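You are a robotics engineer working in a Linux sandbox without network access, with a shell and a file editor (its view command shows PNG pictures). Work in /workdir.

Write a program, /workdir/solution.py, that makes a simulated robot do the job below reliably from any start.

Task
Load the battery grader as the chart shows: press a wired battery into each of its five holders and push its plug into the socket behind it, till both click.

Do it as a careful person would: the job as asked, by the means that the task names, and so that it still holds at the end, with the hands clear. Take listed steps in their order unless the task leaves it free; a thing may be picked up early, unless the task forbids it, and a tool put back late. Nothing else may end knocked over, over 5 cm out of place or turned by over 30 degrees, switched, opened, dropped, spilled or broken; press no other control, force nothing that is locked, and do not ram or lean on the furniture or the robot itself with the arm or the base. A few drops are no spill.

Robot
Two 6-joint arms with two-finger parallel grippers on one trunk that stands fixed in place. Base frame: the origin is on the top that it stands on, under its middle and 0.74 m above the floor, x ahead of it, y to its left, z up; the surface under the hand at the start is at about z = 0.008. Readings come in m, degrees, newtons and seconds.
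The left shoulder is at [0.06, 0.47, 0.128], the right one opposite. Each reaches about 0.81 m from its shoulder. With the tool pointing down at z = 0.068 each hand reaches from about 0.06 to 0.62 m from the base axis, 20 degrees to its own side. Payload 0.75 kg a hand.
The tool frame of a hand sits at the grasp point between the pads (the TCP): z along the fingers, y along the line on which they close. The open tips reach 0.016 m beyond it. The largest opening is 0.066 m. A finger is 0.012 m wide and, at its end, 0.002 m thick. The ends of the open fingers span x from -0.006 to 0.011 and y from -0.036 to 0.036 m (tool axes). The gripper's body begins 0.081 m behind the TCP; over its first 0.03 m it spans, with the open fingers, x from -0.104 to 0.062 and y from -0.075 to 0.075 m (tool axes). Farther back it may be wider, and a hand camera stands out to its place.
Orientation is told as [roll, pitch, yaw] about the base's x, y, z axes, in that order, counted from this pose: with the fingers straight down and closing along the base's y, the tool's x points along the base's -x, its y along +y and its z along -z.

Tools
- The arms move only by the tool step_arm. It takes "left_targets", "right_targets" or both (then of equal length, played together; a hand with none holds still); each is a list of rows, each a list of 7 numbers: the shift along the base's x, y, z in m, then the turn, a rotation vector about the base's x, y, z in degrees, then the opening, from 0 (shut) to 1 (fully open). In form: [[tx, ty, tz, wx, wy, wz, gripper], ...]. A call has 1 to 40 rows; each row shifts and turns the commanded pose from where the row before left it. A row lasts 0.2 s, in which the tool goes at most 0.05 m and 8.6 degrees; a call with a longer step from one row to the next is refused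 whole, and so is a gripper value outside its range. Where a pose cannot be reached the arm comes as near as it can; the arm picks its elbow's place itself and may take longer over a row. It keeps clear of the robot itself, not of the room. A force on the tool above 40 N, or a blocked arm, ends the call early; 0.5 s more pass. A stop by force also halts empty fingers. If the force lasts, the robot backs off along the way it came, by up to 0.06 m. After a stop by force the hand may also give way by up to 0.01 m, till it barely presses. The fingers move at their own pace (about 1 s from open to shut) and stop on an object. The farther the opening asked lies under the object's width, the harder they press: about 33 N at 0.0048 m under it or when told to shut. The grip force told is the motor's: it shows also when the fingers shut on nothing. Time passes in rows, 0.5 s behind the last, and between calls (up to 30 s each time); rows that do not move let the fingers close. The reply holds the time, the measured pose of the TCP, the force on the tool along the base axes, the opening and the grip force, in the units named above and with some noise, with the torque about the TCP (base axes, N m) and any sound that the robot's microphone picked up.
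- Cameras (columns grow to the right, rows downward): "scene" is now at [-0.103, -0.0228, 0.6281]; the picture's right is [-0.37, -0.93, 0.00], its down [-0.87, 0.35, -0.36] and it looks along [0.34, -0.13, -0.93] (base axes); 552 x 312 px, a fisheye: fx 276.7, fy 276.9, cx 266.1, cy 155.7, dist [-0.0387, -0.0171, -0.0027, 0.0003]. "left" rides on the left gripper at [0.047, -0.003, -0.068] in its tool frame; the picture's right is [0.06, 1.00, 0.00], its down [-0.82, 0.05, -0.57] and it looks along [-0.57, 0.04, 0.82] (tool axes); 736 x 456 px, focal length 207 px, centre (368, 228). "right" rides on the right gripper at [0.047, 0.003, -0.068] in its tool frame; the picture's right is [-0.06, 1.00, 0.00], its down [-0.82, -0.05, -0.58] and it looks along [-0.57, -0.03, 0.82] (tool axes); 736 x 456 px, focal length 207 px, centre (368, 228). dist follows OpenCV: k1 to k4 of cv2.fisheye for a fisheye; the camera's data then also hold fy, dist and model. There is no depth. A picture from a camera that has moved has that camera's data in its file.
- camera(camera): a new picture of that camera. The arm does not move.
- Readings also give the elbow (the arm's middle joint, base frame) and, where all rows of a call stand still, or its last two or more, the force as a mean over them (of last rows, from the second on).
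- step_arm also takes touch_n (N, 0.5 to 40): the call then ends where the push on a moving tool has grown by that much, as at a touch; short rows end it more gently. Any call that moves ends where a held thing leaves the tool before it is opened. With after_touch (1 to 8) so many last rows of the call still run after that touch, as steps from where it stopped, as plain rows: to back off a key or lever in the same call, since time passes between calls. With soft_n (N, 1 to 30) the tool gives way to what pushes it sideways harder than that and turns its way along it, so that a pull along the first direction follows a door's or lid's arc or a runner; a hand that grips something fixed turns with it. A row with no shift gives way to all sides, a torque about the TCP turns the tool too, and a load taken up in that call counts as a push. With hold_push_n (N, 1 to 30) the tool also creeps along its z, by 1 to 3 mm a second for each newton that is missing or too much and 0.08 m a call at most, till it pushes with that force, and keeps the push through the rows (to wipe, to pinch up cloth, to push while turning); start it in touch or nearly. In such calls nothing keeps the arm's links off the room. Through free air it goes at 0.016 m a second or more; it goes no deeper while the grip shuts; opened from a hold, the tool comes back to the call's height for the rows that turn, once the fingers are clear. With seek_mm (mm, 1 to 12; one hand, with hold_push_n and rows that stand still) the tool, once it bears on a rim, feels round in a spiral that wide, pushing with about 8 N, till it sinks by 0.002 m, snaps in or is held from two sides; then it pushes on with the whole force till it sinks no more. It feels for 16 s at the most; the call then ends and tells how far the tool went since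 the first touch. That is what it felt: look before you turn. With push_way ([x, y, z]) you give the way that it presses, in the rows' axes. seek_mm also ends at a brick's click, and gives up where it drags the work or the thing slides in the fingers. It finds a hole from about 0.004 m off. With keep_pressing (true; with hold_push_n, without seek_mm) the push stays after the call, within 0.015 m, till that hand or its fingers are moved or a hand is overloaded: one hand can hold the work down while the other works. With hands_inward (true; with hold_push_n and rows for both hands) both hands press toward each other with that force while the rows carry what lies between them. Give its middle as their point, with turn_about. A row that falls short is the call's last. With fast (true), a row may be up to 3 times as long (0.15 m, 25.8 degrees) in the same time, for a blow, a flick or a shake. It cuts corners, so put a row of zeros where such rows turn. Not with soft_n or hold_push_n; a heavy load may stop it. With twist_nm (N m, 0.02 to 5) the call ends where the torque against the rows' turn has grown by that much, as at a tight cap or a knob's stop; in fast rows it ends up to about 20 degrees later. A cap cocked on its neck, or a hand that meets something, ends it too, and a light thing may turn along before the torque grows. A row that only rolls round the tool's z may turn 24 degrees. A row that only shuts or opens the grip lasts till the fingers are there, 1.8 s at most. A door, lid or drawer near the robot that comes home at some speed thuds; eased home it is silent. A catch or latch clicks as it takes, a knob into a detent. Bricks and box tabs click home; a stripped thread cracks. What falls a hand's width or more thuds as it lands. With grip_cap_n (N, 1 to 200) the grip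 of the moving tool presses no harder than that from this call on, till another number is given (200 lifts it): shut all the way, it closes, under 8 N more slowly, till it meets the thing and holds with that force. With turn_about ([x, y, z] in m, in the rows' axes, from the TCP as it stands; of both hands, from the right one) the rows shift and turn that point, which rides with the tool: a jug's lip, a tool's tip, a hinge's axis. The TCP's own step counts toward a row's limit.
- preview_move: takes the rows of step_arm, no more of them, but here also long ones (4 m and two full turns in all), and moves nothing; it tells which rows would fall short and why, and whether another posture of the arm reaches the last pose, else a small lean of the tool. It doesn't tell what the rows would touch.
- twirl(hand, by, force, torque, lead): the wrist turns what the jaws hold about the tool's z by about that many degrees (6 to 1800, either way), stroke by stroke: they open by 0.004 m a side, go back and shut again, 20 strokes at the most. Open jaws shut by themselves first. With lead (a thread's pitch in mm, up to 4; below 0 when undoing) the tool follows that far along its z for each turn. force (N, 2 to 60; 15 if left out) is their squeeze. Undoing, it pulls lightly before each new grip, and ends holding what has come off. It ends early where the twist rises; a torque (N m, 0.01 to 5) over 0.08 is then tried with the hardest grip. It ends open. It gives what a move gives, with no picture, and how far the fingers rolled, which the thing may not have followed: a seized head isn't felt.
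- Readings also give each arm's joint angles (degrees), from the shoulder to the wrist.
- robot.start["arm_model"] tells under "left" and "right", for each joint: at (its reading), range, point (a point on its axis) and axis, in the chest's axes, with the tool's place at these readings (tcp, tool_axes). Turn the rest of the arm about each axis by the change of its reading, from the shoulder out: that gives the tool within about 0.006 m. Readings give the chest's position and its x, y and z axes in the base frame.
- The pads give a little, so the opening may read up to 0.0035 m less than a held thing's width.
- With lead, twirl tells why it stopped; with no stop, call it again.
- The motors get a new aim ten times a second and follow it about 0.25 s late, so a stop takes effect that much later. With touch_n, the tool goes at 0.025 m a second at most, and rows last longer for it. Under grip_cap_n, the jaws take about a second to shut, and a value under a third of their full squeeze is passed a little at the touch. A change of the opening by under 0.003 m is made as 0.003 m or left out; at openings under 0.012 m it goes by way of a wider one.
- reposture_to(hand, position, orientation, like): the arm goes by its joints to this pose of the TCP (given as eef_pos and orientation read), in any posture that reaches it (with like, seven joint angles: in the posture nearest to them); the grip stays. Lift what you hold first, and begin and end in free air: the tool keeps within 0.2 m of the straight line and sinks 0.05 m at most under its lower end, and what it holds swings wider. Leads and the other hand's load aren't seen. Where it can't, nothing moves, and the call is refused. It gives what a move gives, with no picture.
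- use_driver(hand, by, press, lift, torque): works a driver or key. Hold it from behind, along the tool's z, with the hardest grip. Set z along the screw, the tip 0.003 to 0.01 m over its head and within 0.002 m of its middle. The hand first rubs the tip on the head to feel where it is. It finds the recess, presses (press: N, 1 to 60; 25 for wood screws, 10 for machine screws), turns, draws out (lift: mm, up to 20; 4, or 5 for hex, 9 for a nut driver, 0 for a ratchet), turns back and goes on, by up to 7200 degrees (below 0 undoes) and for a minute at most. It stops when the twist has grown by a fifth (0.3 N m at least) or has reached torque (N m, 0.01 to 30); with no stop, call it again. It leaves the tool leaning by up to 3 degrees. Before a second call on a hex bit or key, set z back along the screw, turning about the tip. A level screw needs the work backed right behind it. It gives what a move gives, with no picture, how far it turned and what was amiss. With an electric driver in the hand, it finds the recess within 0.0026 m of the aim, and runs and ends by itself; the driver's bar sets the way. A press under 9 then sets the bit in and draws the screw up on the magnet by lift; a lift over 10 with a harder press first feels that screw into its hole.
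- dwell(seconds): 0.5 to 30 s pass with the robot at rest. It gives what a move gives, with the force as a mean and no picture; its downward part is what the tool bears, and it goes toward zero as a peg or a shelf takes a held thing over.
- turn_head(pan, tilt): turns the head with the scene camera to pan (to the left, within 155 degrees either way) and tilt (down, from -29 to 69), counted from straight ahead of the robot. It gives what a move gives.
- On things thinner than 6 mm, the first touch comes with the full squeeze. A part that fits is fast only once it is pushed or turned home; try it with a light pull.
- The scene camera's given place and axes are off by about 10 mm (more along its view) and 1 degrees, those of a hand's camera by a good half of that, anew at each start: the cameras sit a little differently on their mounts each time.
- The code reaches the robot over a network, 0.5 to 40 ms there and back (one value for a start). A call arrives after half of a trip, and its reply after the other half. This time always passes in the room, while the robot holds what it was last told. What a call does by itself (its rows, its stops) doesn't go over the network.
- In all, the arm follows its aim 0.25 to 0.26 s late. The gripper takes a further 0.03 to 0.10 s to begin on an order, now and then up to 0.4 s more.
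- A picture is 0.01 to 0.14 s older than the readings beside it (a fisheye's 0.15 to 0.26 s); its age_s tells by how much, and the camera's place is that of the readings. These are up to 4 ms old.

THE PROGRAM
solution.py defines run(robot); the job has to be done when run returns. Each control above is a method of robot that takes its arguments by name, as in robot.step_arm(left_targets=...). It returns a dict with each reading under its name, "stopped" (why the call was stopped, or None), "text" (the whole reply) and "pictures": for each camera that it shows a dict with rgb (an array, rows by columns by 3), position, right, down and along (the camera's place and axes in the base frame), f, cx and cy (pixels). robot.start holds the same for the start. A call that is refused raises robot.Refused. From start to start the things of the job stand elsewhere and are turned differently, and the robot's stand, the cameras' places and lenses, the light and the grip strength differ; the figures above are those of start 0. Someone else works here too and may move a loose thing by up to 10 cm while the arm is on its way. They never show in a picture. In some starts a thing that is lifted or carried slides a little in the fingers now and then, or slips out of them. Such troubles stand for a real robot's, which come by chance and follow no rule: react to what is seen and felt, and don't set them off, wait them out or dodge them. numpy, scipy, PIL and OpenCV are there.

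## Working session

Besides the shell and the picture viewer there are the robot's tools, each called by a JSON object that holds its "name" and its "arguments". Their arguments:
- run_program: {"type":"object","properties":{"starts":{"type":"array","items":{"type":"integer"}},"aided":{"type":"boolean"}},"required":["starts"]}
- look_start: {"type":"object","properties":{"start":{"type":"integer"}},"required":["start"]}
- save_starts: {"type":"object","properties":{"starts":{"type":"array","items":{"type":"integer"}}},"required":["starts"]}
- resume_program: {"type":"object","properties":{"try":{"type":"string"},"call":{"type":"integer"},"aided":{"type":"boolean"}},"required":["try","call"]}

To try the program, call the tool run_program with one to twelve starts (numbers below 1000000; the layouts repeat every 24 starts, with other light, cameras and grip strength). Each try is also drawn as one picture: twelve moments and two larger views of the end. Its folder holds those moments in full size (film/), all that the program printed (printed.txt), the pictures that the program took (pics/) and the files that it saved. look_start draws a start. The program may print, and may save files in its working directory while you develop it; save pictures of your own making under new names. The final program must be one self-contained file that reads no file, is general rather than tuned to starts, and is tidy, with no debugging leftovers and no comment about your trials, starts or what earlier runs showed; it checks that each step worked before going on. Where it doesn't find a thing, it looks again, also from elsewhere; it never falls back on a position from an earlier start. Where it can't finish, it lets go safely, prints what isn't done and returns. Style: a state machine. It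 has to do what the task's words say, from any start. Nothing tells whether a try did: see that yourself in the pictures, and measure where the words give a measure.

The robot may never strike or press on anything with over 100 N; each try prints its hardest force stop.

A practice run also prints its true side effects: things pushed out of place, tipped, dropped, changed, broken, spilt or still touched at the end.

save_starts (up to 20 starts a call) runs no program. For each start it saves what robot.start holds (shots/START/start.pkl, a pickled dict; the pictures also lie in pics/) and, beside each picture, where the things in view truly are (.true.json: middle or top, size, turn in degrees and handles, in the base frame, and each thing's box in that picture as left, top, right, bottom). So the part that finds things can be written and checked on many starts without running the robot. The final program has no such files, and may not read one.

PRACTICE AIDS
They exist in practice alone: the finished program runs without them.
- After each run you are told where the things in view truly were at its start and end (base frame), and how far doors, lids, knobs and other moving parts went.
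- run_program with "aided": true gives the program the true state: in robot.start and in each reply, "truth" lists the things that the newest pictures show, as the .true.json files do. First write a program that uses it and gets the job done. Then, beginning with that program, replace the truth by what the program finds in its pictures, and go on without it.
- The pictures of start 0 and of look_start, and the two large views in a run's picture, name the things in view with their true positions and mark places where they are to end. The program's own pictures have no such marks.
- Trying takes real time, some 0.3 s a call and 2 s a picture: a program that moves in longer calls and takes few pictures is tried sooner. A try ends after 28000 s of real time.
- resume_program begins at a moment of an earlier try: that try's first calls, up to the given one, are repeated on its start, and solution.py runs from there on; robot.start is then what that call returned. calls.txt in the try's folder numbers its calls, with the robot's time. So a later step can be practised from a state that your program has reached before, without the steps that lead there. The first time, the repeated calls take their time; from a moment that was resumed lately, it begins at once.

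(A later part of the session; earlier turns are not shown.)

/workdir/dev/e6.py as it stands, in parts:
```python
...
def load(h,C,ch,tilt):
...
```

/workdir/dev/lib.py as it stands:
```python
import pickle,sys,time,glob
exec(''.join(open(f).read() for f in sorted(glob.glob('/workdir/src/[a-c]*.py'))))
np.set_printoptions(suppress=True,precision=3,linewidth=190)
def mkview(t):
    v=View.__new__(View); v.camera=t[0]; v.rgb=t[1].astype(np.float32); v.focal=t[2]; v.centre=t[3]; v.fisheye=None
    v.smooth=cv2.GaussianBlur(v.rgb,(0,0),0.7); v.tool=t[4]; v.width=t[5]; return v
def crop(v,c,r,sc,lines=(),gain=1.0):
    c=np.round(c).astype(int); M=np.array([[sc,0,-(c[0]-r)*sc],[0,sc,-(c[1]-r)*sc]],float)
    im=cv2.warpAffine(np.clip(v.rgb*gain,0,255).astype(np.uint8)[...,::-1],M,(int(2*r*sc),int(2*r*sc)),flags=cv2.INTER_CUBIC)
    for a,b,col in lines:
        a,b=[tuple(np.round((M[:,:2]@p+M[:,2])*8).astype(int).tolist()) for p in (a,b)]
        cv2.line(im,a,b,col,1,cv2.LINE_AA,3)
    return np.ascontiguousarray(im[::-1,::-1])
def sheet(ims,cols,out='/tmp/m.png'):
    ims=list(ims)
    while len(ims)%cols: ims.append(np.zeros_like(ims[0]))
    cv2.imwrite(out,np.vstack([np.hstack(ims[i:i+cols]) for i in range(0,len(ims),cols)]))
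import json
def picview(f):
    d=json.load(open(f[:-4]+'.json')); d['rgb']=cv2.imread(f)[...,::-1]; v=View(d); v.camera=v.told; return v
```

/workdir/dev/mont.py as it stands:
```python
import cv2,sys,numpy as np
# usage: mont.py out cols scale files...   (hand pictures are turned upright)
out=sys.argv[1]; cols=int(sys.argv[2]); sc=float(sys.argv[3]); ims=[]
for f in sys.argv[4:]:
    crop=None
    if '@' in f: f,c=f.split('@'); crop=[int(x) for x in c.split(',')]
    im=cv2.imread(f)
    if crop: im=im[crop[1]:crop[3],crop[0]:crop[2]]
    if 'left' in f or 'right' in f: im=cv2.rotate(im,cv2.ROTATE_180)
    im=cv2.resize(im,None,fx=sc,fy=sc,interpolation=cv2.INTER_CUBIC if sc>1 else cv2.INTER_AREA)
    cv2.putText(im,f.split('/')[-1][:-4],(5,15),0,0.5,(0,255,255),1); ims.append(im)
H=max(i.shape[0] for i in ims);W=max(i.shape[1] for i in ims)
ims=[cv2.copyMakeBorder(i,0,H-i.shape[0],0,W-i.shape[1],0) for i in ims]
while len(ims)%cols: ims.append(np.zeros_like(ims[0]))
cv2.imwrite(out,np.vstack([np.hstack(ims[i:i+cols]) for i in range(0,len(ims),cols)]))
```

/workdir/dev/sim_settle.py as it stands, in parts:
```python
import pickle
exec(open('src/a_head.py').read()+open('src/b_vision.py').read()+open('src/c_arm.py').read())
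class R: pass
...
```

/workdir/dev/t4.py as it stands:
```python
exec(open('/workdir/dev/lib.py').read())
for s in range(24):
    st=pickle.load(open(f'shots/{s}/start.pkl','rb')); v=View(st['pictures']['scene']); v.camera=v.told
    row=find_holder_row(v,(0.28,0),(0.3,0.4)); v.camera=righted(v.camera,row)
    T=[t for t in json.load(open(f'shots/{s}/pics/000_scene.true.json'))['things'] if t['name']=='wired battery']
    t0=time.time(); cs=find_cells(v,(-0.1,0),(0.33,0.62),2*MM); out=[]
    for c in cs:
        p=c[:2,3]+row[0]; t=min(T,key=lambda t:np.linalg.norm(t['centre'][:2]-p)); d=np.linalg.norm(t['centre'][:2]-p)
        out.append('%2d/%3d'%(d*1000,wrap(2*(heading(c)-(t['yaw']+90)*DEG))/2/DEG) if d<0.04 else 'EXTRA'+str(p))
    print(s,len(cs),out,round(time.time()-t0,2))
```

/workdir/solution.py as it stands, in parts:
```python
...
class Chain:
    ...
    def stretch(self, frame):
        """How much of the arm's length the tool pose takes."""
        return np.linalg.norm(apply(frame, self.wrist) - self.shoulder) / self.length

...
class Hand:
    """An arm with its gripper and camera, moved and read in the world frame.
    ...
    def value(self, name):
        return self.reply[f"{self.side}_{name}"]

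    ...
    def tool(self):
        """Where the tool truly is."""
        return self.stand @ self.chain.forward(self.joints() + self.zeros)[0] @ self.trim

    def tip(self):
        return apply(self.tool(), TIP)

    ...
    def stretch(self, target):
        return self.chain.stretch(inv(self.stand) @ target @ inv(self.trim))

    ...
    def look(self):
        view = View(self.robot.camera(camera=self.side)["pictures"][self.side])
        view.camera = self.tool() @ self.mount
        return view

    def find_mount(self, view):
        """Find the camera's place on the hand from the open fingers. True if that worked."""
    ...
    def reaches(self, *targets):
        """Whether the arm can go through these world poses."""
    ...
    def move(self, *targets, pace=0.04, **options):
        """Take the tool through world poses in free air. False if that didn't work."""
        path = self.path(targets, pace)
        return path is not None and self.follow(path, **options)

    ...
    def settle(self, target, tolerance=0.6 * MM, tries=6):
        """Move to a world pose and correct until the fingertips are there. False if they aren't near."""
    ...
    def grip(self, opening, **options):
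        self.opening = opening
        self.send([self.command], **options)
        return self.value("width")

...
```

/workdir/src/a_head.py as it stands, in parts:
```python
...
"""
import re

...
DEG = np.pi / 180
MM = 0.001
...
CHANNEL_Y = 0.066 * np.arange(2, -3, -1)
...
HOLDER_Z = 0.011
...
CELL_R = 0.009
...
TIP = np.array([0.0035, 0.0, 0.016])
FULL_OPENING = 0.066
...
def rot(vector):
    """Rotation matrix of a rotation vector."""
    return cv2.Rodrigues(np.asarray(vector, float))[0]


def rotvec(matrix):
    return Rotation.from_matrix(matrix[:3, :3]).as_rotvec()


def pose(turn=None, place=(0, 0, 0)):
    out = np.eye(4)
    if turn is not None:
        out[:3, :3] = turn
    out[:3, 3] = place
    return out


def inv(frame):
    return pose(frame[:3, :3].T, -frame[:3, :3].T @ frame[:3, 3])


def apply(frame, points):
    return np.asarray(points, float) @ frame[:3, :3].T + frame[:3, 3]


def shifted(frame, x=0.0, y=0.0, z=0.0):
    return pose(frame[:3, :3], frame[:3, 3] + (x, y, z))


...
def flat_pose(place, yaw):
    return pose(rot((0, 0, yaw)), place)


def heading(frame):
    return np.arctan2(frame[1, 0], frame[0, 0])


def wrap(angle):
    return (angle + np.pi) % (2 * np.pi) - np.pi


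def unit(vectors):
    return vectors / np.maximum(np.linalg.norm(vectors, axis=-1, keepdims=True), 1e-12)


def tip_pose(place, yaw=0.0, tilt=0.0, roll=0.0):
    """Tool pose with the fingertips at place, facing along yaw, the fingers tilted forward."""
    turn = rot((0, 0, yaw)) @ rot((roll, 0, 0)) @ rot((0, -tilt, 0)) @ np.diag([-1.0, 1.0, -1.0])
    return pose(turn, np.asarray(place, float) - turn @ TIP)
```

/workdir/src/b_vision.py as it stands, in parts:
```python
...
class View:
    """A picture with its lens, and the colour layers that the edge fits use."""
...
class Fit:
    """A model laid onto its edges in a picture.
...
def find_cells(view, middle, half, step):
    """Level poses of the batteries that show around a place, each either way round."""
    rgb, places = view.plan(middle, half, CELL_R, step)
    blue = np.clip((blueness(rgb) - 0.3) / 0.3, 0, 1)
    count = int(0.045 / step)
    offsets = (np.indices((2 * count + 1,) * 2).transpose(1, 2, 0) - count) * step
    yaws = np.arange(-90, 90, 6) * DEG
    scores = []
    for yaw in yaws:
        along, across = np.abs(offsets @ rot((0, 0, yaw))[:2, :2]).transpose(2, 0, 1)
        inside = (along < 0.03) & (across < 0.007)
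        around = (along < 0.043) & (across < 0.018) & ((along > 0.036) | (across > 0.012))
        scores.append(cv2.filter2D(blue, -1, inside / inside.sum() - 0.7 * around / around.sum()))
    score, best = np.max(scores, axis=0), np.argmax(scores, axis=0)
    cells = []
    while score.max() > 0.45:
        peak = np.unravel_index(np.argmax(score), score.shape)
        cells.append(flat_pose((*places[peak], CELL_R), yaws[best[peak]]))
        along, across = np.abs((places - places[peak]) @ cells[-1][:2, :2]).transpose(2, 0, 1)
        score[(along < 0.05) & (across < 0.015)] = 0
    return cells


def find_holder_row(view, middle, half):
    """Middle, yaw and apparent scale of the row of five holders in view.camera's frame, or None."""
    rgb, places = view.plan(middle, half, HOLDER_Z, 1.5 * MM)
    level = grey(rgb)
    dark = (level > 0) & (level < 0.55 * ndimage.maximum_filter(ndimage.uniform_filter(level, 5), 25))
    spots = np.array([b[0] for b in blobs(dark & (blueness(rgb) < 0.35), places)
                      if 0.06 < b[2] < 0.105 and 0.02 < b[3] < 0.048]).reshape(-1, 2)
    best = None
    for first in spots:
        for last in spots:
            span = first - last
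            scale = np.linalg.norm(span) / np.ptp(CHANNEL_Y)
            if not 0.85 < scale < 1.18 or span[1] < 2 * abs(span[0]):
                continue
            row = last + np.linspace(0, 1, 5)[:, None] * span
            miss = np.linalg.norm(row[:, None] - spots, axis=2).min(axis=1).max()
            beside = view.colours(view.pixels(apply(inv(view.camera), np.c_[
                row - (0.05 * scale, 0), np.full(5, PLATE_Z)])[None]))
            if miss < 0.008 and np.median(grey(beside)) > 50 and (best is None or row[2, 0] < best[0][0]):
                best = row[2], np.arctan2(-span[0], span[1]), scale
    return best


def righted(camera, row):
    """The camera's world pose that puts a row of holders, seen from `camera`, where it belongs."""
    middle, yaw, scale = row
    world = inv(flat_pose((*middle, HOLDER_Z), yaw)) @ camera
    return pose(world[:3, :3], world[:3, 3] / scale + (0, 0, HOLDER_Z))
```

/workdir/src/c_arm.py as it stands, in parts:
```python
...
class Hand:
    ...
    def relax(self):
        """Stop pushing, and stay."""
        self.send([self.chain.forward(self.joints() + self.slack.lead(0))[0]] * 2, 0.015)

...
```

```bash
cd /workdir && python3 - <<'EOF'
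s=open('src/b_vision.py').read()
a=s.index('    scores = []\n'); b=s.index('def find_holder_row')
s=s[:a]+'''    kernels = []
    for yaw in yaws:
        along, across = np.abs(offsets @ rot((0, 0, yaw))[:2, :2]).transpose(2, 0, 1)
        inside = (along < 0.03) & (across < 0.007)
        around = (along < 0.043) & (across < 0.018) & ((along > 0.036) | (across > 0.012))
        kernels.append(inside / inside.sum() - 0.7 * around / around.sum())
    cells = []
    while len(cells) < 8:
        scores = np.array([cv2.filter2D(blue, -1, kernel) for kernel in kernels])
        turn, *peak = np.unravel_index(np.argmax(scores), scores.shape)
        if scores.max() < 0.5:
            break
        cells.append(flat_pose((*places[tuple(peak)], CELL_R), yaws[turn]))
        along, across = np.abs((places - cells[-1][:2, 3]) @ cells[-1][:2, :2]).transpose(2, 0, 1)
        blue[(along < 0.036) & (across < 0.01)] = 0
    return cells


'''+s[b:]
open('src/b_vision.py','w').write(s)
EOF
python3 dev/t4.py | cut -c1-90 | awk '$2!=5'
cat > src/e_job.py <<'EOF'

# ---------------------------------------------------------------------------- the job

State = Enum("State", "FIND_GRADER CALIBRATE SURVEY INSPECT STRAIGHTEN PICK_CELL CARRY_CELL PRESS_CELL "
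                      "FIND_PLUG PICK_PLUG CARRY_PLUG PUSH_PLUG CHECK FINISH")
SIDES = {"left": 1, "right": -1}
TRAVEL_Z = 0.16


class Setback(Exception):
    """A step that did not work."""


def need(condition, trouble):
    if not condition:
        raise Setback(trouble)


def seat_pose(channel):
    return flat_pose((0, CHANNEL_Y[channel], HOLDER_Z + CELL_R), 0)


def pitched(frame, angle):
    """The frame with its x axis raised by that angle."""
    return frame @ pose(rot((0, -angle, 0)))


def squared(held):
    """A held thing's pose in the tool frame, once the pads have centred and squared it."""
    x = unit(held[:3, 0] * (1, 0, 1))
    y = np.array([0, np.sign(held[1, 1]), 0])
    return pose(np.stack([x, y, np.cross(x, y)], axis=1), held[:3, 3] * (1, 0, 1))


class Job:
    """The state machine: each state's method does one step, checks it, and names the next state."""

    def __init__(self, robot):
        self.robot = robot
        self.hands = {side: Hand(robot, side) for side in SIDES}
        self.hand = self.hands["left"]
        self.scene_fix = None
        self.seated, self.plugged = set(), set()
        self.channel = self.cell = self.held = None

    # Getting about.

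    def rise(self, hand, height=TRAVEL_Z):
        if hand.tip()[2] < height - 0.02:
            hand.move(shifted(hand.tool(), z=height - hand.tip()[2]))

    def park(self, hand):
        """Take a hand out of the other's way and out of the scene camera's view."""
        place = apply(hand.stand, (0.28, 0.47 * SIDES[hand.side], 0.2))
        if np.linalg.norm(hand.tip() - place) > 0.03:
            self.rise(hand)
            hand.opening = FULL_OPENING
            hand.move(tip_pose(place))

    def take(self, hand):
        """Go on with this hand."""
        for other in self.hands.values():
            if other is not hand:
                self.park(other)
        self.hand = hand

    def scene(self, pan=0):
        """A picture of the scene camera, with the camera's place as the robot tells it."""
        self.robot.turn_head(pan=pan, tilt=68)
        view = View(self.robot.camera(camera="scene")["pictures"]["scene"])
        view.camera = view.told
        return view

    # The states.

    def find_grader(self):
        for hand in self.hands.values():
            self.park(hand)
        for pan in (0, 20, -20):
            view = self.scene(pan)
            row = find_holder_row(view, (0.28, 0), (0.3, 0.4))
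            if row is not None:
                self.scene_fix = righted(view.told, row) @ inv(view.told)
                for hand in self.hands.values():
                    hand.stand = inv(flat_pose((*row[0], 0), row[1]))
                return State.CALIBRATE
        raise Setback("the grader is not in sight")

    def calibrate(self):
        for hand in self.hands.values():
            side = SIDES[hand.side]
            self.take(hand)
            pictures = [View(self.robot.start["pictures"][hand.side])]
            for x, y, z in ((0.015, 0.10, 0.17), (0.02, 0.06, 0.21), (0.0, 0.13, 0.20), (0.04, 0.08, 0.24)):
                hand.move(tip_pose((x, side * y, z)))
                pictures.append(hand.look())
                if not any(hand.find_mount(view) for view in pictures):
                    continue
                view = pictures[-1]
                view.camera = hand.tool() @ hand.mount
                row = find_holder_row(view, (0, 0), (0.12, 0.25))
                if row is not None and hand.find_grader(view, righted(view.camera, row), (8, 5, 3, 2)):
                    break
            else:
                raise Setback(f"the {hand.side} camera does not find the grader")
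            for place, yaw, tilt in (((0.02, 0.12, 0.08), -0.5, 0.3), ((0, 0.10, 0.06), 0, 0), ((0.06, 0.08, 0.06), 0, 0.6)):
                if hand.move(tip_pose(np.multiply(place, (1, side, 1)), side * yaw, tilt)):
                    hand.find_grader(hand.look(), reaches=(12, 6, 3, 2))
        return State.SURVEY

    def loose_cells(self, view):
        cells = find_cells(view, (-0.08, 0), (0.33, 0.66), 2 * MM)
        places = [apply(inv(self.hand.stand), cell[:3, 3]) for cell in cells]
        return [cell for cell, place in zip(cells, places) if abs(place[1]) < 0.6 and not any(
            np.linalg.norm(cell[:2, 3] - seat_pose(channel)[:2, 3]) < 0.016 for channel in self.seated)]

    def survey(self):
        """Choose the next battery, the hand for it and its holder."""
        free = [channel for channel in range(5) if channel not in self.seated]
        for hand in self.hands.values():
            self.park(hand)
        for pan in (0, 35, -35):
            view = self.scene(pan)
            view.camera = self.scene_fix @ view.told
            cells = self.loose_cells(view)
            if cells:
                break
        need(cells, "no loose battery is in sight")
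        self.cell = min(cells, key=lambda cell: abs(cell[1, 3]) + self.penalty(cell))
        side = "left" if self.cell[1, 3] > 0 else "right"
        mates = sum(cell[1, 3] * SIDES[side] > 0 for cell in cells)
        self.channel = free[::SIDES[side]][min(mates, len(free)) - 1]
        self.take(self.hands[side])
        return State.INSPECT

    def penalty(self, cell):
        return 0

    def see_cell(self, view, radius):
        """The pose of the battery that lies nearest to where self.cell was, or None."""
        cells = find_cells(view, self.cell[:2, 3], (radius + 0.04,) * 2, 1.5 * MM)
        if not cells:
            return None
        cell = min(cells, key=lambda cell: np.linalg.norm(cell[:2, 3] - self.cell[:2, 3]))
        if cell[:3, 0] @ self.cell[:3, 0] < 0:
            cell = cell @ flat_pose((0, 0, 0), np.pi)
        fit = Fit(view, cell_outline, view.camera, cell, [1e-4, 3 * DEG, 10 * DEG, 0.005, 0.005, 0.005], (8, 5, 3, 2))
        return fit.pose if fit.count >= 25 else None

    def inspect(self):
        raise NotImplementedError

    def cell_grasps(self):
        """Tool poses for taking the battery and for seating it, the likeliest first."""
        side = SIDES[self.hand.side]
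        for roll in (0, 8, 14):
            for tilt in (15, 25, 5, -10):
                hold = tip_pose((0.002, 0, -0.003), 0, tilt * DEG)
                yield self.cell @ hold, seat_pose(self.channel) @ pose(rot((-side * roll * DEG, 0, 0))) @ hold

    def pick_cell(self):
        hand = self.hand
        hand.opening = 0.04
        grasp, seat = next(((grasp, seat) for grasp, seat in self.cell_grasps()
                            if hand.stretch(shifted(seat, z=0.04)) < 0.95
                            and hand.reaches(shifted(grasp, z=0.1), grasp) and hand.reaches(shifted(seat, z=0.1), seat)),
                           (None, None))
        need(grasp is not None, "the battery or its holder is out of reach")
        hold = inv(self.cell) @ grasp
        self.seat = seat @ inv(hold)
        need(hand.move(shifted(grasp, z=0.1), shifted(grasp, z=0.04)), "the way to the battery is blocked")
        for opening in (0.034, 0.028):
            cell = self.see_cell(hand.look(), 0.02)
            need(cell is not None and np.linalg.norm(cell[:3, 3] - self.cell[:3, 3]) < 0.02
                 and cell[:3, 0] @ self.cell[:3, 0] > 0.95, "the battery is no longer where it was")
            self.cell, hand.opening = cell, opening
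            hand.settle(shifted(cell @ hold, z=0.02), 1.5 * MM, 3)
        grasp = self.cell @ hold
        hand.settle(grasp, 1 * MM, 4)
        need(np.linalg.norm(hand.tip() - apply(grasp, TIP)) < 0.005, "the fingers do not get around the battery")
        need(0.014 < hand.grip(0) < 0.021, "the fingers missed the battery")
        self.held = squared(inv(hand.tool()) @ self.cell)
        return State.CARRY_CELL

    def see_held_cell(self):
        """Find how the battery now lies in the hand."""
        hand = self.hand
        need(0.014 < hand.value("width") < 0.021, "the battery has slipped out")
        view = hand.look()
        hand.find_grader(view)
        spread = [1e-4, 4 * DEG, 1.5 * DEG, 0.005, 0.001, 0.003]
        fits = [Fit(view, cell_outline, hand.mount, self.held @ pose(None, (x, 0, 0)), spread, (12, 6, 3, 2))
                for x in (0, -0.008, 0.008)]
        fit = max(fits, key=lambda fit: fit.count)
        need(fit.count >= 25, "the battery is not seen between the fingers")
        self.held = fit.pose

    def carry_cell(self):
        """Carry the battery with its lead raised, so that the plug comes down on top of the grader."""
        hand, y = self.hand, CHANNEL_Y[self.channel]
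        lifted = pitched(flat_pose((*self.cell[:2, 3], TRAVEL_Z), heading(self.cell)), 25 * DEG)
        over = [pitched(shifted(self.seat, x=x, z=z), pitch * DEG)
                for x, z, pitch in ((-0.02, 0.14, 25), (0.015, 0.08, 20), (0.01, 0.04, 10), (0, 0.025, 0))]
        need(hand.move(shifted(hand.tool(), z=0.1), lifted @ inv(self.held), over[0] @ inv(self.held)),
             "the way to the holder is blocked")
        need(0.014 < hand.value("width") < 0.021, "the battery has slipped out")
        need(hand.move(*(frame @ inv(self.held) for frame in over[1:]), pace=0.02), "the way to the holder is blocked")
        return State.PRESS_CELL

    def press_cell(self):
        hand = self.hand
        for height in (0.016, 0.012):
            self.see_held_cell()
            hand.settle(shifted(self.seat, z=height) @ inv(self.held), 0.7 * MM, 4)
        hand.sounds.clear()
        for height, force in ((0.005, 0), (0, 6), (0, 13), (0, 20), (0, 27), (0, 34)):
            target = shifted(self.seat, z=height) @ inv(self.held)
            if not hand.press(target, (0, 0, -force), self.held[:3, 3]) or hand.sounds:
                break
        hand.relax()
        need(hand.sounds, "the battery did not click into its holder")
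        hand.grip(0.03)
        hand.move(shifted(hand.tool(), z=0.03), pace=0.015)
        self.seated.add(self.channel)
        return State.FIND_PLUG
EOF
sed -i 's/^import re$/import re\nfrom enum import Enum/' src/a_head.py
cat > dev/x_dev.py <<'EOF'
import pickle,traceback,base64,zlib,time
np.set_printoptions(suppress=True,precision=4,linewidth=170)
class Logged:
    """dev: counts every call"""
    def __init__(s,robot,n=0): s.r=robot; s.start=robot.start; s.Refused=robot.Refused; s.n=n; s.last=robot.start; s.truth={}
    def __getattr__(s,name):
        f=getattr(s.r,name)
        def call(**k):
            out=f(**k); s.n+=1; s.last=out
            if name=='preview_move' and 'every row' not in out['text']: print('   preview',out['text'][:150])
            if name=='step_arm' and (out['stopped'] or 'out of reach' in out['text'] or 'heard' in out['text']):
                print('   [%d]'%s.n,[l[:160] for l in out['text'].split('\n') if l.startswith(('heard','stopped')) or 'out of reach' in l])
            return out
        return call
def show(h,tag=''):
    T=h.tool(); print('  ',tag,h.side,'tip',(h.tip()/MM).round(1),'rot',(rotvec(T[:3,:3]@np.diag([-1.,1,-1]))/DEG).round(1),'F',h.force().round(1),'w',h.value('width'),'g',h.value('grasp_force'),'n',h.robot.n)
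def pp(P): return '%s %s'%((P[:3,3]/MM).round(1),Rotation.from_matrix(P[:3,:3]).as_euler('ZYX',degrees=True).round(1))
def truth(h,name):
    return [dict(t,w=apply(h.stand,t['centre'])) for t in h.robot.last.get('truth',[]) if name in t['name']]
def packed(v,h): return dict(camera=v.camera,jpg=cv2.imencode('.png',v.rgb.astype(np.uint8))[1].tobytes(),focal=v.focal,centre=v.centre,tool=h.tool(),width=h.value('width'),mount=h.mount,side=h.side,stand=h.stand,n=h.robot.n,truth=h.robot.last.get('truth'))
EOF
cat > dev/e11.py <<'EOF'
DATA=[]
_press=Hand.press
def press(s,target,force,point):
    r=_press(s,target,force,point); show(s,'press %s miss %s'%(np.array(force),((apply(s.tool(),point)-apply(target,point))/MM).round(1))); return r
Hand.press=press
class Dev(Job):
    def penalty(s,cell): return 0.0 if abs(wrap(2*heading(cell)))<80*DEG else 1
    def inspect(s):
        h=s.hand; c=s.cell[:3,3]; views=[]
        h.opening=FULL_OPENING
        for dx,dy,z,yaw,tilt in ((0.09,0.05,0.17,0,10),(0.09,-0.05,0.17,0,10),(0.03,0,0.12,0,0)):
            if h.move(tip_pose((c[0]+dx,c[1]+dy,z),yaw*DEG,tilt*DEG)): v=h.look(); views.append(packed(v,h))
        s.cell=s.see_cell(v,0.12); need(s.cell is not None,'no cell')
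        DATA.append(('table',s.cell,views))
        t=min(truth(h,'wired'),key=lambda t:np.linalg.norm(t['w']-s.cell[:3,3])); print(pp(s.cell),t['w'],t['yaw']+90)
        if np.cos(heading(s.cell)-(t['yaw']+90)*DEG)<0: s.cell=s.cell@flat_pose((0,0,0),np.pi)
        return State.PICK_CELL
    def find_plug(s):
        h=s.hand; y=CHANNEL_Y[s.channel]; views=[]; h.opening=FULL_OPENING; sg=SIDES[h.side]
        h.move(shifted(h.tool(),z=0.06))
        for p,yaw,tilt in (((0.06,y+sg*0.01,0.13),0,10),((0.07,y+sg*0.045,0.10),-sg*30,15),((0.07,y-sg*0.025,0.10),sg*25,15)):
            if h.move(tip_pose(p,yaw*DEG,tilt*DEG)): v=h.look(); print('grader',h.find_grader(v),h.last_fit.count,h.surprise[3:]/MM); views.append(packed(v,h))
        ts=truth(h,'plug'); P=np.array([0.16,y,0.08])
        if ts:
            t=min(ts,key=lambda t:np.linalg.norm(t['w']-P)); print('PLUG',s.channel,t['w']-(0,y,0),t['yaw']+90,t['tilt'])
            if np.linalg.norm(t['w']-P)<0.08: P=t['w']
        for yaw,tilt in ((25,35),(0,50),(-30,30)):
            T=tip_pose(P,sg*yaw*DEG,tilt*DEG); T=shifted(T,*(-0.025*T[:3,2]))
            if h.move(T): v=h.look(); print('grader',h.find_grader(v),h.last_fit.count,h.surprise[3:]/MM); views.append(packed(v,h))
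        DATA.append(('seated',seat_pose(s.channel),views))
        return State.SURVEY if len(s.seated)<5 else None
def run(robot):
    job=Dev(Logged(robot)); state=State.FIND_GRADER; fails=0
    try:
        while state and fails<2:
            print(state.name,job.robot.n,job.hand.side,job.channel)
            try: state=getattr(job,state.name.lower())()
            except Setback as e:
                print('SETBACK',e); show(job.hand); fails+=1; job.hand.relax(); job.hand.grip(0.035); state=State.SURVEY
    finally: pickle.dump(DATA,open('data.pkl','wb'))
EOF
cat > dev/mk.sh <<'EOF'
#!/bin/sh
cd /workdir; cat src/[a-e]_*.py "$@" > solution.py; python3 -m py_compile solution.py
EOF
dev/mk.sh dev/x_dev.py dev/e11.py
```

```text
(no output)
```

{"name": "run_program", "arguments": {"starts": [3], "aided": true}}

```text
start 3: the program ran to its end; ended at 296 s after 262 calls; force stops 0; side effects: none; picture: runs/020_start3/film.png
truly, at the start (base frame, m): red battery lead middle [0.471, 0.33, 0.003]; wired battery middle [0.38, 0.371, 0.009], turned -118.0 degrees; white lead plug middle [0.538, 0.287, 0.004], turned -118.0 degrees; red battery lead middle [0.402, 0.257, 0.004]; wired battery middle [0.307, 0.29, 0.009], turned -103.0 degrees; white lead plug middle [0.482, 0.248, 0.004], turned -103.0 degrees; red battery lead middle [0.359, 0.248, 0.003]; wired battery middle [0.266, 0.212, 0.009], turned -73.0 degrees; white lead plug middle [0.438, 0.263, 0.004], turned -73.0 degrees; red battery lead middle [0.424, -0.305, 0.003]; wired battery middle [0.337, -0.254, 0.009], turned -115.0 degrees; white lead plug middle [0.5, -0.33, 0.004], turned -115.0 degrees; red battery lead middle [0.3, -0.361, 0.003]; wired battery middle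 [0.207, -0.397, 0.009], turned -74.0 degrees; white lead plug middle [0.379, -0.347, 0.004], turned -74.0 degrees; loading chart middle [0.663, -0.049, 0.133], turned -92.0 degrees
truly, at the end (base frame, m): red battery lead middle [0.42, 0.043, 0.024]; wired battery middle [0.331, 0.036, 0.022], turned -90.0 degrees; white lead plug middle [0.447, -0.001, 0.017], turned -159.0 degrees; red battery lead middle [0.353, 0.054, 0.022]; wired battery middle [0.325, 0.148, 0.017], turned 90.0 degrees; white lead plug middle [0.379, -0.018, 0.02], turned 145.0 degrees; red battery lead middle [0.361, 0.019, 0.014]; wired battery middle [0.331, -0.03, 0.022], turned -90.0 degrees; white lead plug middle [0.32, 0.088, 0.019], turned 66.0 degrees; red battery lead middle [0.421, -0.092, 0.017]; wired battery middle [0.331, -0.096, 0.022], turned -90.0 degrees; white lead plug middle [0.447, -0.034, 0.015], turned -10.0 degrees; red battery lead middle [0.402, -0.134, 0.04]; wired battery middle [0.329, -0.162, 0.021], turned -90.0 degrees; loading chart middle [0.663, -0.049, 0.133], turned -92.0 degrees
-0.3358]
grader True 108 [ 0.6655 -0.4859 -0.6235]
grader True 106 [0.74   0.7808 0.5651]
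PLUG 4 [0.1185 0.0194 0.02  ] -24.0 35
grader True 58 [-0.4514  0.3522 -0.1607]
grader True 85 [-0.4848  0.6293 -0.8345]
grader True 51 [-0.4698 -0.1748 -0.7974]
SURVEY 175 right 4
INSPECT 179 left 1
[ 48.  402.3   7.3] [-28.2  -0.3  -0. ] [0.0568 0.4019 0.0093] -28.0
PICK_CELL 185 left 1
CARRY_CELL 198 left 1
PRESS_CELL 200 left 1
   press [0 0 0] miss [ 2.  -0.1  2.4] left tip [ 8.5 65.9 22.5] rot [ -0.2 -11.    0.1] F [-1.1  2.5  4.7] w 0.0172 g 30.1 n 211
   press [ 0  0 -6] miss [ 1.5 -0.5  4.4] left tip [ 8.1 65.4 19.5] rot [ -0.5 -11.3  -0. ] F [ 1.   1.1 16.1] w 0.0172 g 29.6 n 212
   press [  0   0 -13] miss [ 1.6 -0.5  3.8] left tip [ 8.1 65.4 18.9] rot [ -0.5 -11.3   0. ] F [-0.3 -0.6 20.8] w 0.0172 g 30.1 n 213
   press [  0   0 -20] miss [ 1.1 -0.6  2.2] left tip [ 7.7 65.3 17.3] rot [ -0.4 -11.1  -0.3] F [ 3.  -4.9 23.1] w 0.0172 g 29.8 n 214
   press [  0   0 -27] miss [ 0.2 -0.8 -2.1] left tip [ 6.7 65.2 13. ] rot [ -0.2 -10.8  -0.3] F [ 4.3 -7.8 32.3] w 0.0172 g 30.1 n 215
   press [  0   0 -34] miss [ 0.1 -0.8 -2. ] left tip [ 6.6 65.1 13. ] rot [ -0.3 -10.8  -0.3] F [  7.3 -12.9  32.6] w 0.0172 g 30.0 n 216
SETBACK the battery did not click into its holder
    left tip [ 7.4 65.9 13.6] rot [ -0.3 -11.   -0.3] F [-1.2  1.9 -0.7] w 0.0172 g 29.5 n 217
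SURVEY 219 left 1
INSPECT 223 left 1
[ 2.7 66.4 23.5] [ 0.1 -2.5 -0. ] [0.0107 0.0667 0.0243] 0.0
PICK_CELL 227 left 1
CARRY_CELL 241 left 1
PRESS_CELL 243 left 1
   press [0 0 0] miss [ 0.8 -0.1  2.3] left tip [ 3.  65.8 24.7] rot [ -0.5 -14.7  -0. ] F [ 1.4 -1.5  6.9] w 0.0172 g 30.0 n 254
   press [ 0  0 -6] miss [ 0.7 -0.5  3.7] left tip [ 2.9 65.5 21.1] rot [ -0.5 -14.6  -0.2] F [-2.2  1.7 12.7] w 0.0172 g 30.0 n 255
   press [  0   0 -13] miss [ 0.1 -0.4  2.8] left tip [ 2.3 65.6 20.2] rot [ -0.4 -14.5  -0.5] F [ 0.4 -1.4 19.4] w 0.0172 g 29.6 n 256
   press [  0   0 -20] miss [-0.1 -0.4  2.6] left tip [ 2.  65.5 20. ] rot [ -0.4 -14.5  -0.5] F [ 1.2 -3.4 25.9] w 0.0172 g 29.6 n 257
   press [  0   0 -27] miss [-1.5 -0.4 -4.1] left tip [ 0.6 65.5 13.3] rot [ -0.6 -14.5  -0.6] F [  5.9 -10.4  27.6] w 0.0175 g 30.7 n 258
   press [  0   0 -34] miss [-1.7 -0.5 -4.2] left tip [ 0.4 65.4 13.2] rot [ -0.6 -14.5  -0.7] F [  8.7 -14.8  29.4] w 0.0172 g 30.0 n 259
SETBACK the battery did not click into its holder
    left tip [ 1.2 65.6 13.9] rot [ -0.8 -14.8  -0.6] F [ 0.9 -2.8  5.4] w 0.0172 g 30.0 n 260
```

```bash
cd /workdir && cut -c1-200 runs/020_start3/printed.txt | head -95; ls runs/020_start3/pics | grep png | tr '\n' ' '
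```

```text
FIND_GRADER 0 left None
CALIBRATE 4 left None
SURVEY 22 right None
INSPECT 26 right 3
[   7.  -223.5    9.1] [-25.   -0.8   0. ] [ 0.0097 -0.2216  0.0091] -25.0
PICK_CELL 32 right 3
CARRY_CELL 45 right 3
PRESS_CELL 47 right 3
   press [0 0 0] miss [1.1 0.1 0.7] right tip [  5.6 -65.9  20.7] rot [  0.2 -13.1  -0.5] F [-0.8 -0.6  7.3] w 0.0172 g 29.2 n 57
   [58] ['heard: snap']
   press [ 0  0 -6] miss [ 0.6 -0.1  1.7] right tip [  5.1 -66.1  16.7] rot [  0.2 -13.4  -0.1] F [ 1.3  0.8 11.3] w 0.0172 g 30.4 n 58
FIND_PLUG 61 right 3
grader True 145 [ 0.5408 -0.7972 -0.3148]
grader True 134 [ 0.184  -0.3355 -0.6525]
grader True 145 [0.3458 0.6941 0.2145]
PLUG 3 [0.1179 0.0655 0.0151] 80.0 79
grader True 52 [-0.0449  0.4123 -0.3656]
grader True 65 [-0.8042 -0.158  -0.883 ]
grader True 91 [-0.5525 -0.5585 -0.422 ]
SURVEY 74 right 3
INSPECT 78 left 2
[-65.  242.1   7.6] [16.7 -1.   0. ] [-0.0564  0.2419  0.009 ] 17.0
PICK_CELL 84 left 2
CARRY_CELL 97 left 2
PRESS_CELL 99 left 2
   press [0 0 0] miss [-0.5 -0.4  3.4] left tip [ 4.9 -0.5 23.9] rot [ -0.2 -11.8   0.2] F [-1.1  1.3  4.3] w 0.0172 g 30.4 n 110
   [111] ['heard: snap']
   press [ 0  0 -6] miss [-0.1 -0.3  1.6] left tip [ 5.3 -0.3 17.2] rot [ -0.2 -11.8   0.1] F [ 1.2 -3.7 11.1] w 0.0172 g 29.8 n 111
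FIND_PLUG 114 left 2
grader True 121 [-0.0294 -0.4456  0.3719]
PLUG 2 [ 0.126  -0.0028  0.0151] 80.0 79
grader True 125 [-0.1945  0.6912 -0.4766]
grader True 83 [-0.2453 -0.1891  0.6067]
SURVEY 121 left 2
INSPECT 125 right 4
[-124.3 -366.4    8.5] [16.3 -0.5  0. ] [-0.1193 -0.3657  0.0091] 16.0
PICK_CELL 131 right 4
   preview right hand would fall short: row 5 (row 5: the arm would meet the robot's body; short by 0.003 m and 0.0 degrees; no clear posture reaches the last po
   preview right hand would fall short: row 7 (row 7: the arm would meet the robot's body; short by 0.025 m and 1.0 degrees; no clear posture reaches the last po
CARRY_CELL 145 right 4
PRESS_CELL 147 right 4
   press [0 0 0] miss [-0.2  0.   0.1] right tip [   1.4 -131.9   21.7] rot [ 0.4 -7.   0. ] F [1.3 2.5 5.1] w 0.0172 g 29.5 n 157
   press [ 0  0 -6] miss [-0.1 -0.1  1.8] right tip [   1.5 -132.    18.4] rot [ 0.1 -7.  -0. ] F [-0.6 -0.2  6.9] w 0.0172 g 30.5 n 158
   [159] ['heard: snap']
   press [  0   0 -13] miss [ 0.2  0.  -0.3] right tip [   1.8 -131.9   16.3] rot [-0.  -6.9  0. ] F [ 0.5  0.3 14.3] w 0.0172 g 30.1 n 159
FIND_PLUG 162 right 4
grader True 128 [ 0.0959 -0.3711 -0.3358]
grader True 108 [ 0.6655 -0.4859 -0.6235]
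grader True 106 [0.74   0.7808 0.5651]
PLUG 4 [0.1185 0.0194 0.02  ] -24.0 35
grader True 58 [-0.4514  0.3522 -0.1607]
grader True 85 [-0.4848  0.6293 -0.8345]
grader True 51 [-0.4698 -0.1748 -0.7974]
SURVEY 175 right 4
INSPECT 179 left 1
[ 48.  402.3   7.3] [-28.2  -0.3  -0. ] [0.0568 0.4019 0.0093] -28.0
PICK_CELL 185 left 1
CARRY_CELL 198 left 1
PRESS_CELL 200 left 1
   press [0 0 0] miss [ 2.  -0.1  2.4] left tip [ 8.5 65.9 22.5] rot [ -0.2 -11.    0.1] F [-1.1  2.5  4.7] w 0.0172 g 30.1 n 211
   press [ 0  0 -6] miss [ 1.5 -0.5  4.4] left tip [ 8.1 65.4 19.5] rot [ -0.5 -11.3  -0. ] F [ 1.   1.1 16.1] w 0.0172 g 29.6 n 212
   press [  0   0 -13] miss [ 1.6 -0.5  3.8] left tip [ 8.1 65.4 18.9] rot [ -0.5 -11.3   0. ] F [-0.3 -0.6 20.8] w 0.0172 g 30.1 n 213
   press [  0   0 -20] miss [ 1.1 -0.6  2.2] left tip [ 7.7 65.3 17.3] rot [ -0.4 -11.1  -0.3] F [ 3.  -4.9 23.1] w 0.0172 g 29.8 n 214
   press [  0   0 -27] miss [ 0.2 -0.8 -2.1] left tip [ 6.7 65.2 13. ] rot [ -0.2 -10.8  -0.3] F [ 4.3 -7.8 32.3] w 0.0172 g 30.1 n 215
   press [  0   0 -34] miss [ 0.1 -0.8 -2. ] left tip [ 6.6 65.1 13. ] rot [ -0.3 -10.8  -0.3] F [  7.3 -12.9  32.6] w 0.0172 g 30.0 n 216
SETBACK the battery did not click into its holder
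    left tip [ 7.4 65.9 13.6] rot [ -0.3 -11.   -0.3] F [-1.2  1.9 -0.7] w 0.0172 g 29.5 n 217
SURVEY 219 left 1
INSPECT 223 left 1
[ 2.7 66.4 23.5] [ 0.1 -2.5 -0. ] [0.0107 0.0667 0.0243] 0.0
PICK_CELL 227 left 1
CARRY_CELL 241 left 1
PRESS_CELL 243 left 1
   press [0 0 0] miss [ 0.8 -0.1  2.3] left tip [ 3.  65.8 24.7] rot [ -0.5 -14.7  -0. ] F [ 1.4 -1.5  6.9] w 0.0172 g 30.0 n 254
   press [ 0  0 -6] miss [ 0.7 -0.5  3.7] left tip [ 2.9 65.5 21.1] rot [ -0.5 -14.6  -0.2] F [-2.2  1.7 12.7] w 0.0172 g 30.0 n 255
   press [  0   0 -13] miss [ 0.1 -0.4  2.8] left tip [ 2.3 65.6 20.2] rot [ -0.4 -14.5  -0.5] F [ 0.4 -1.4 19.4] w 0.0172 g 29.6 n 256
   press [  0   0 -20] miss [-0.1 -0.4  2.6] left tip [ 2.  65.5 20. ] rot [ -0.4 -14.5  -0.5] F [ 1.2 -3.4 25.9] w 0.0172 g 29.6 n 257
   press [  0   0 -27] miss [-1.5 -0.4 -4.1] left tip [ 0.6 65.5 13.3] rot [ -0.6 -14.5  -0.6] F [  5.9 -10.4  27.6] w 0.0175 g 30.7 n 258
   press [  0   0 -34] miss [-1.7 -0.5 -4.2] left tip [ 0.4 65.4 13.2] rot [ -0.6 -14.5  -0.7] F [  8.7 -14.8  29.4] w 0.0172 g 30.0 n 259
SETBACK the battery did not click into its holder
    left tip [ 1.2 65.6 13.9] rot [ -0.8 -14.8  -0.6] F [ 0.9 -2.8  5.4] w 0.0172 g 30.0 n 260
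000_left.png 000_right.png 000_scene.png 005_scene.png 007_left.png 010_left.png 012_left.png 014_left.png 020_right.png 022_right.png 024_right.png 027_right.png 032_scene.png 034_right.png 037_right.png 039_right.png 043_right.png 048_right.png 058_right.png 063_right.png 077_right.png 079_right.png 082_right.png 084_right.png 086_right.png 089_right.png 094_scene.png 096_left.png 099_left.png 101_left.png 105_left.png 110_left.png 120_left.png 125_left.png 139_left.png 141_left.png 144_left.png 148_scene.png 150_right.png 152_right.png 154_right.png 161_right.png 163_right.png 173_right.png 178_right.png 192_right.png 194_right.png 196_right.png 198_right.png 200_right.png 203_right.png 207_scene.png 209_left.png 211_left.png 213_left.png 217_left.png 221_left.png 231_left.png 236_left.png 255_scene.png 257_left.png 259_left.png 263_left.png 267_left.png 277_left.png 282_left.png 
```

View /workdir/runs/020_start3/film.png

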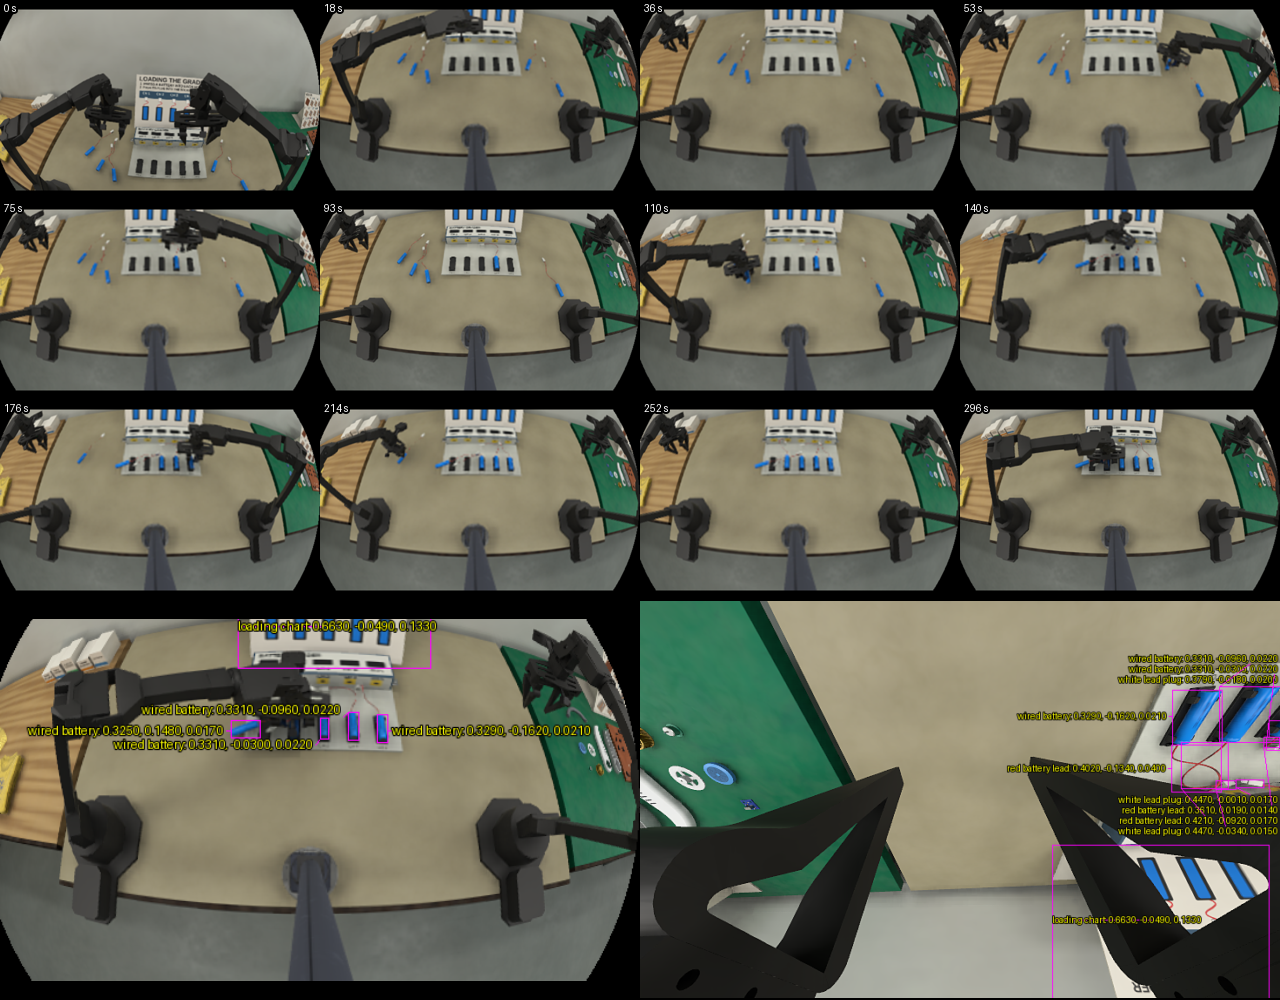

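```bash
cd /workdir && P=runs/020_start3/pics; python3 dev/mont.py /tmp/m.png 3 0.62 $P/058_right.png $P/077_right.png $P/082_right.png $P/099_left.png $P/120_left.png $P/139_left.png $P/173_right.png $P/192_right.png $P/231_left.png
```

```text
(no output)
```

View /tmp/m.png

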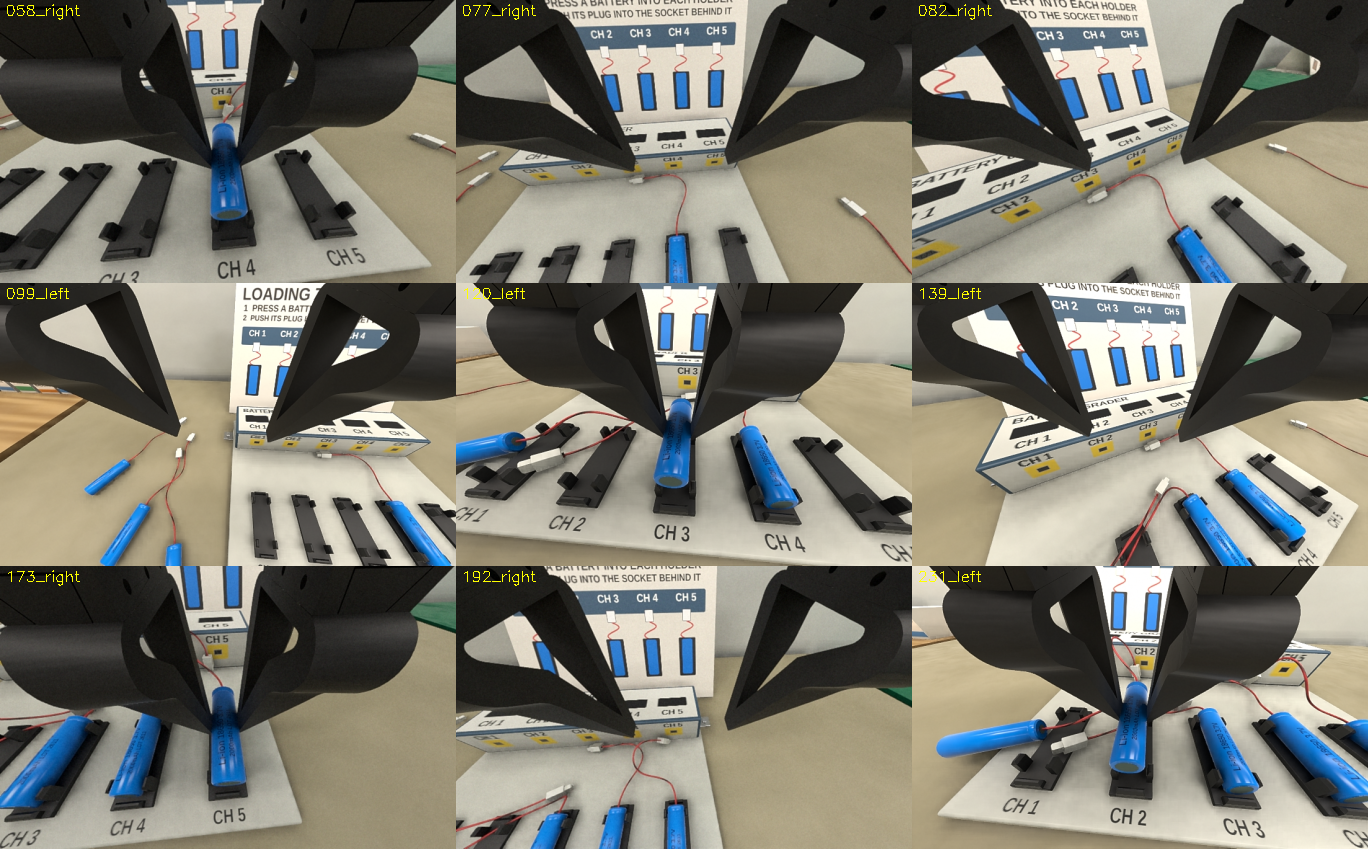

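```bash
cd /workdir && P=runs/020_start3/pics; python3 dev/mont.py /tmp/m.png 3 1.9 $P/096_left.png@260,60,500,290 $P/099_left.png@370,0,610,230 $P/105_left.png@250,80,490,310 $P/120_left.png@390,90,630,320 $P/125_left.png@490,90,730,320 $P/144_left.png@290,0,530,230; ls runs/020_start3/film
```

```text
00_0s.png
01_18s.png
02_36s.png
03_53s.png
04_75s.png
05_93s.png
06_110s.png
07_140s.png
08_176s.png
09_214s.png
10_252s.png
11_296s.png
```

View /tmp/m.png

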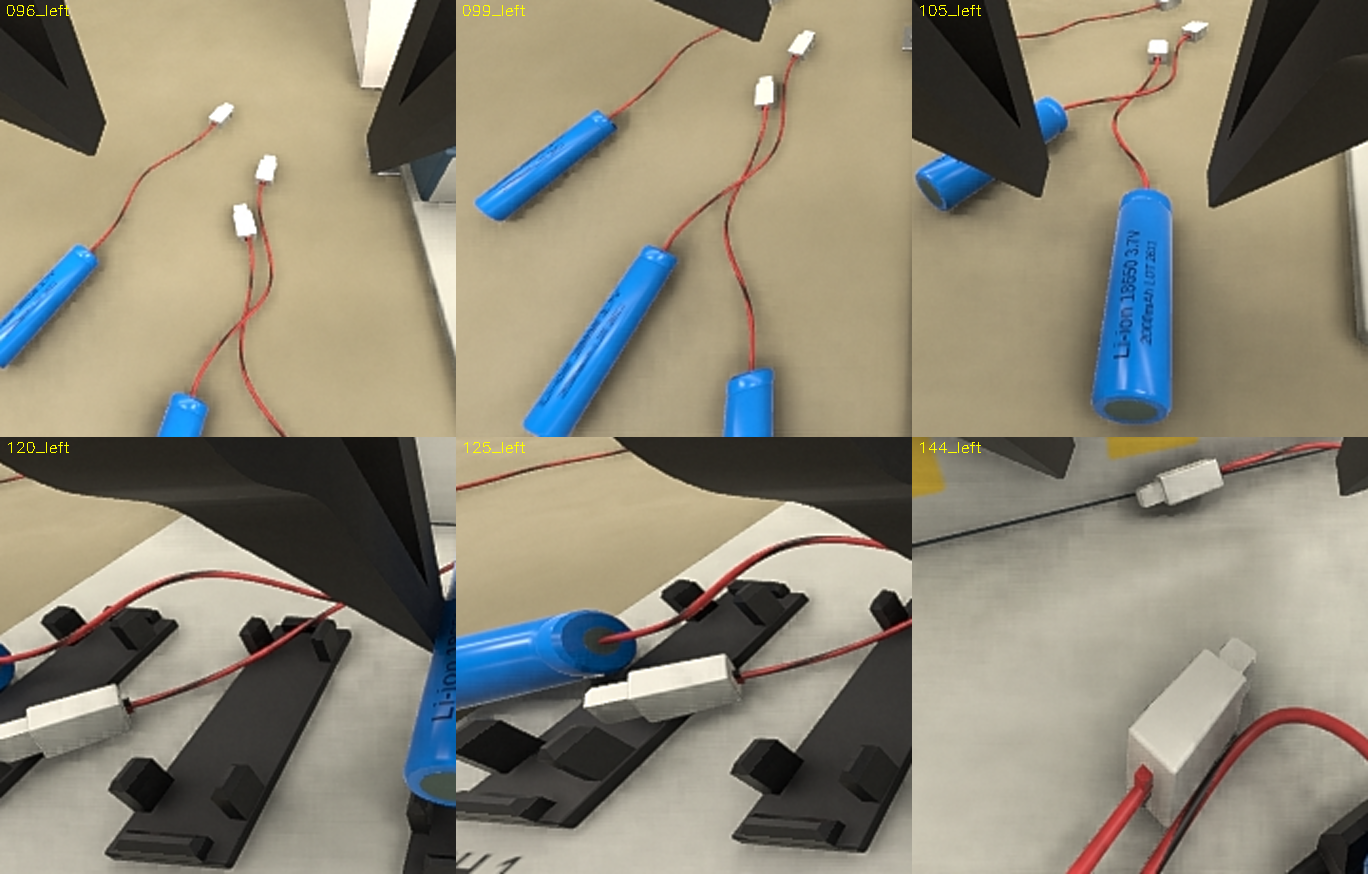

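```bash
cd /workdir && sed -n 95,100p runs/020_start3/calls.txt; cat > dev/e12.py <<'EOF'
def run(robot):
    robot=Logged(robot)
    st=pickle.loads(zlib.decompress(base64.b64decode(START))); robot.start=dict(st,**{k:v for k,v in robot.start.items() if k!='pictures'})
    L,R=Hand(robot,'left'),Hand(robot,'right'); L.opening=0
    print(R.move(tip_pose((0.36,0.06,0.11),75*DEG,40*DEG))); R.look()
    T=L.tool()
    def rep(tag):
        R.look(); print(tag)
        for t in robot.last.get('truth',[]):
            if t['centre'][1]>0 and 'chart' not in t['name'] and t['centre'][0]<0.5: print('    ',t['name'],t['centre'],t.get('yaw'),t.get('tilt'))
    for z in (0.02,0.05,0.08,0.11,0.14,0.17,0.2):
        L.move(shifted(T,z=z),pace=0.015); rep(z)
        if z==0.08: R.move(tip_pose((0.36,0.04,0.15),75*DEG,50*DEG))
    for y in (0.03,0.06):
        L.move(shifted(T,z=0.2,x=-y),pace=0.015); rep(y)
EOF
cat > dev/emb.py <<'EOF'
import pickle,zlib,base64,sys,numpy as np
st=pickle.load(open(f'/workdir/shots/{sys.argv[1]}/start.pkl','rb'))
for p in st['pictures'].values(): p['rgb']=np.zeros((8,8,3),np.uint8)
st.pop('truth',None)
print('START=%r'%base64.b64encode(zlib.compress(pickle.dumps(st))).decode())
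EOF
python3 dev/emb.py 3 > /tmp/emb.py; dev/mk.sh dev/x_dev.py /tmp/emb.py dev/e12.py
```

```text
95 108.9 s step_arm
96 110.3 s step_arm
97 111.2 s step_arm
98 115.2 s step_arm
99 117.7 s step_arm
100 117.8 s camera
```

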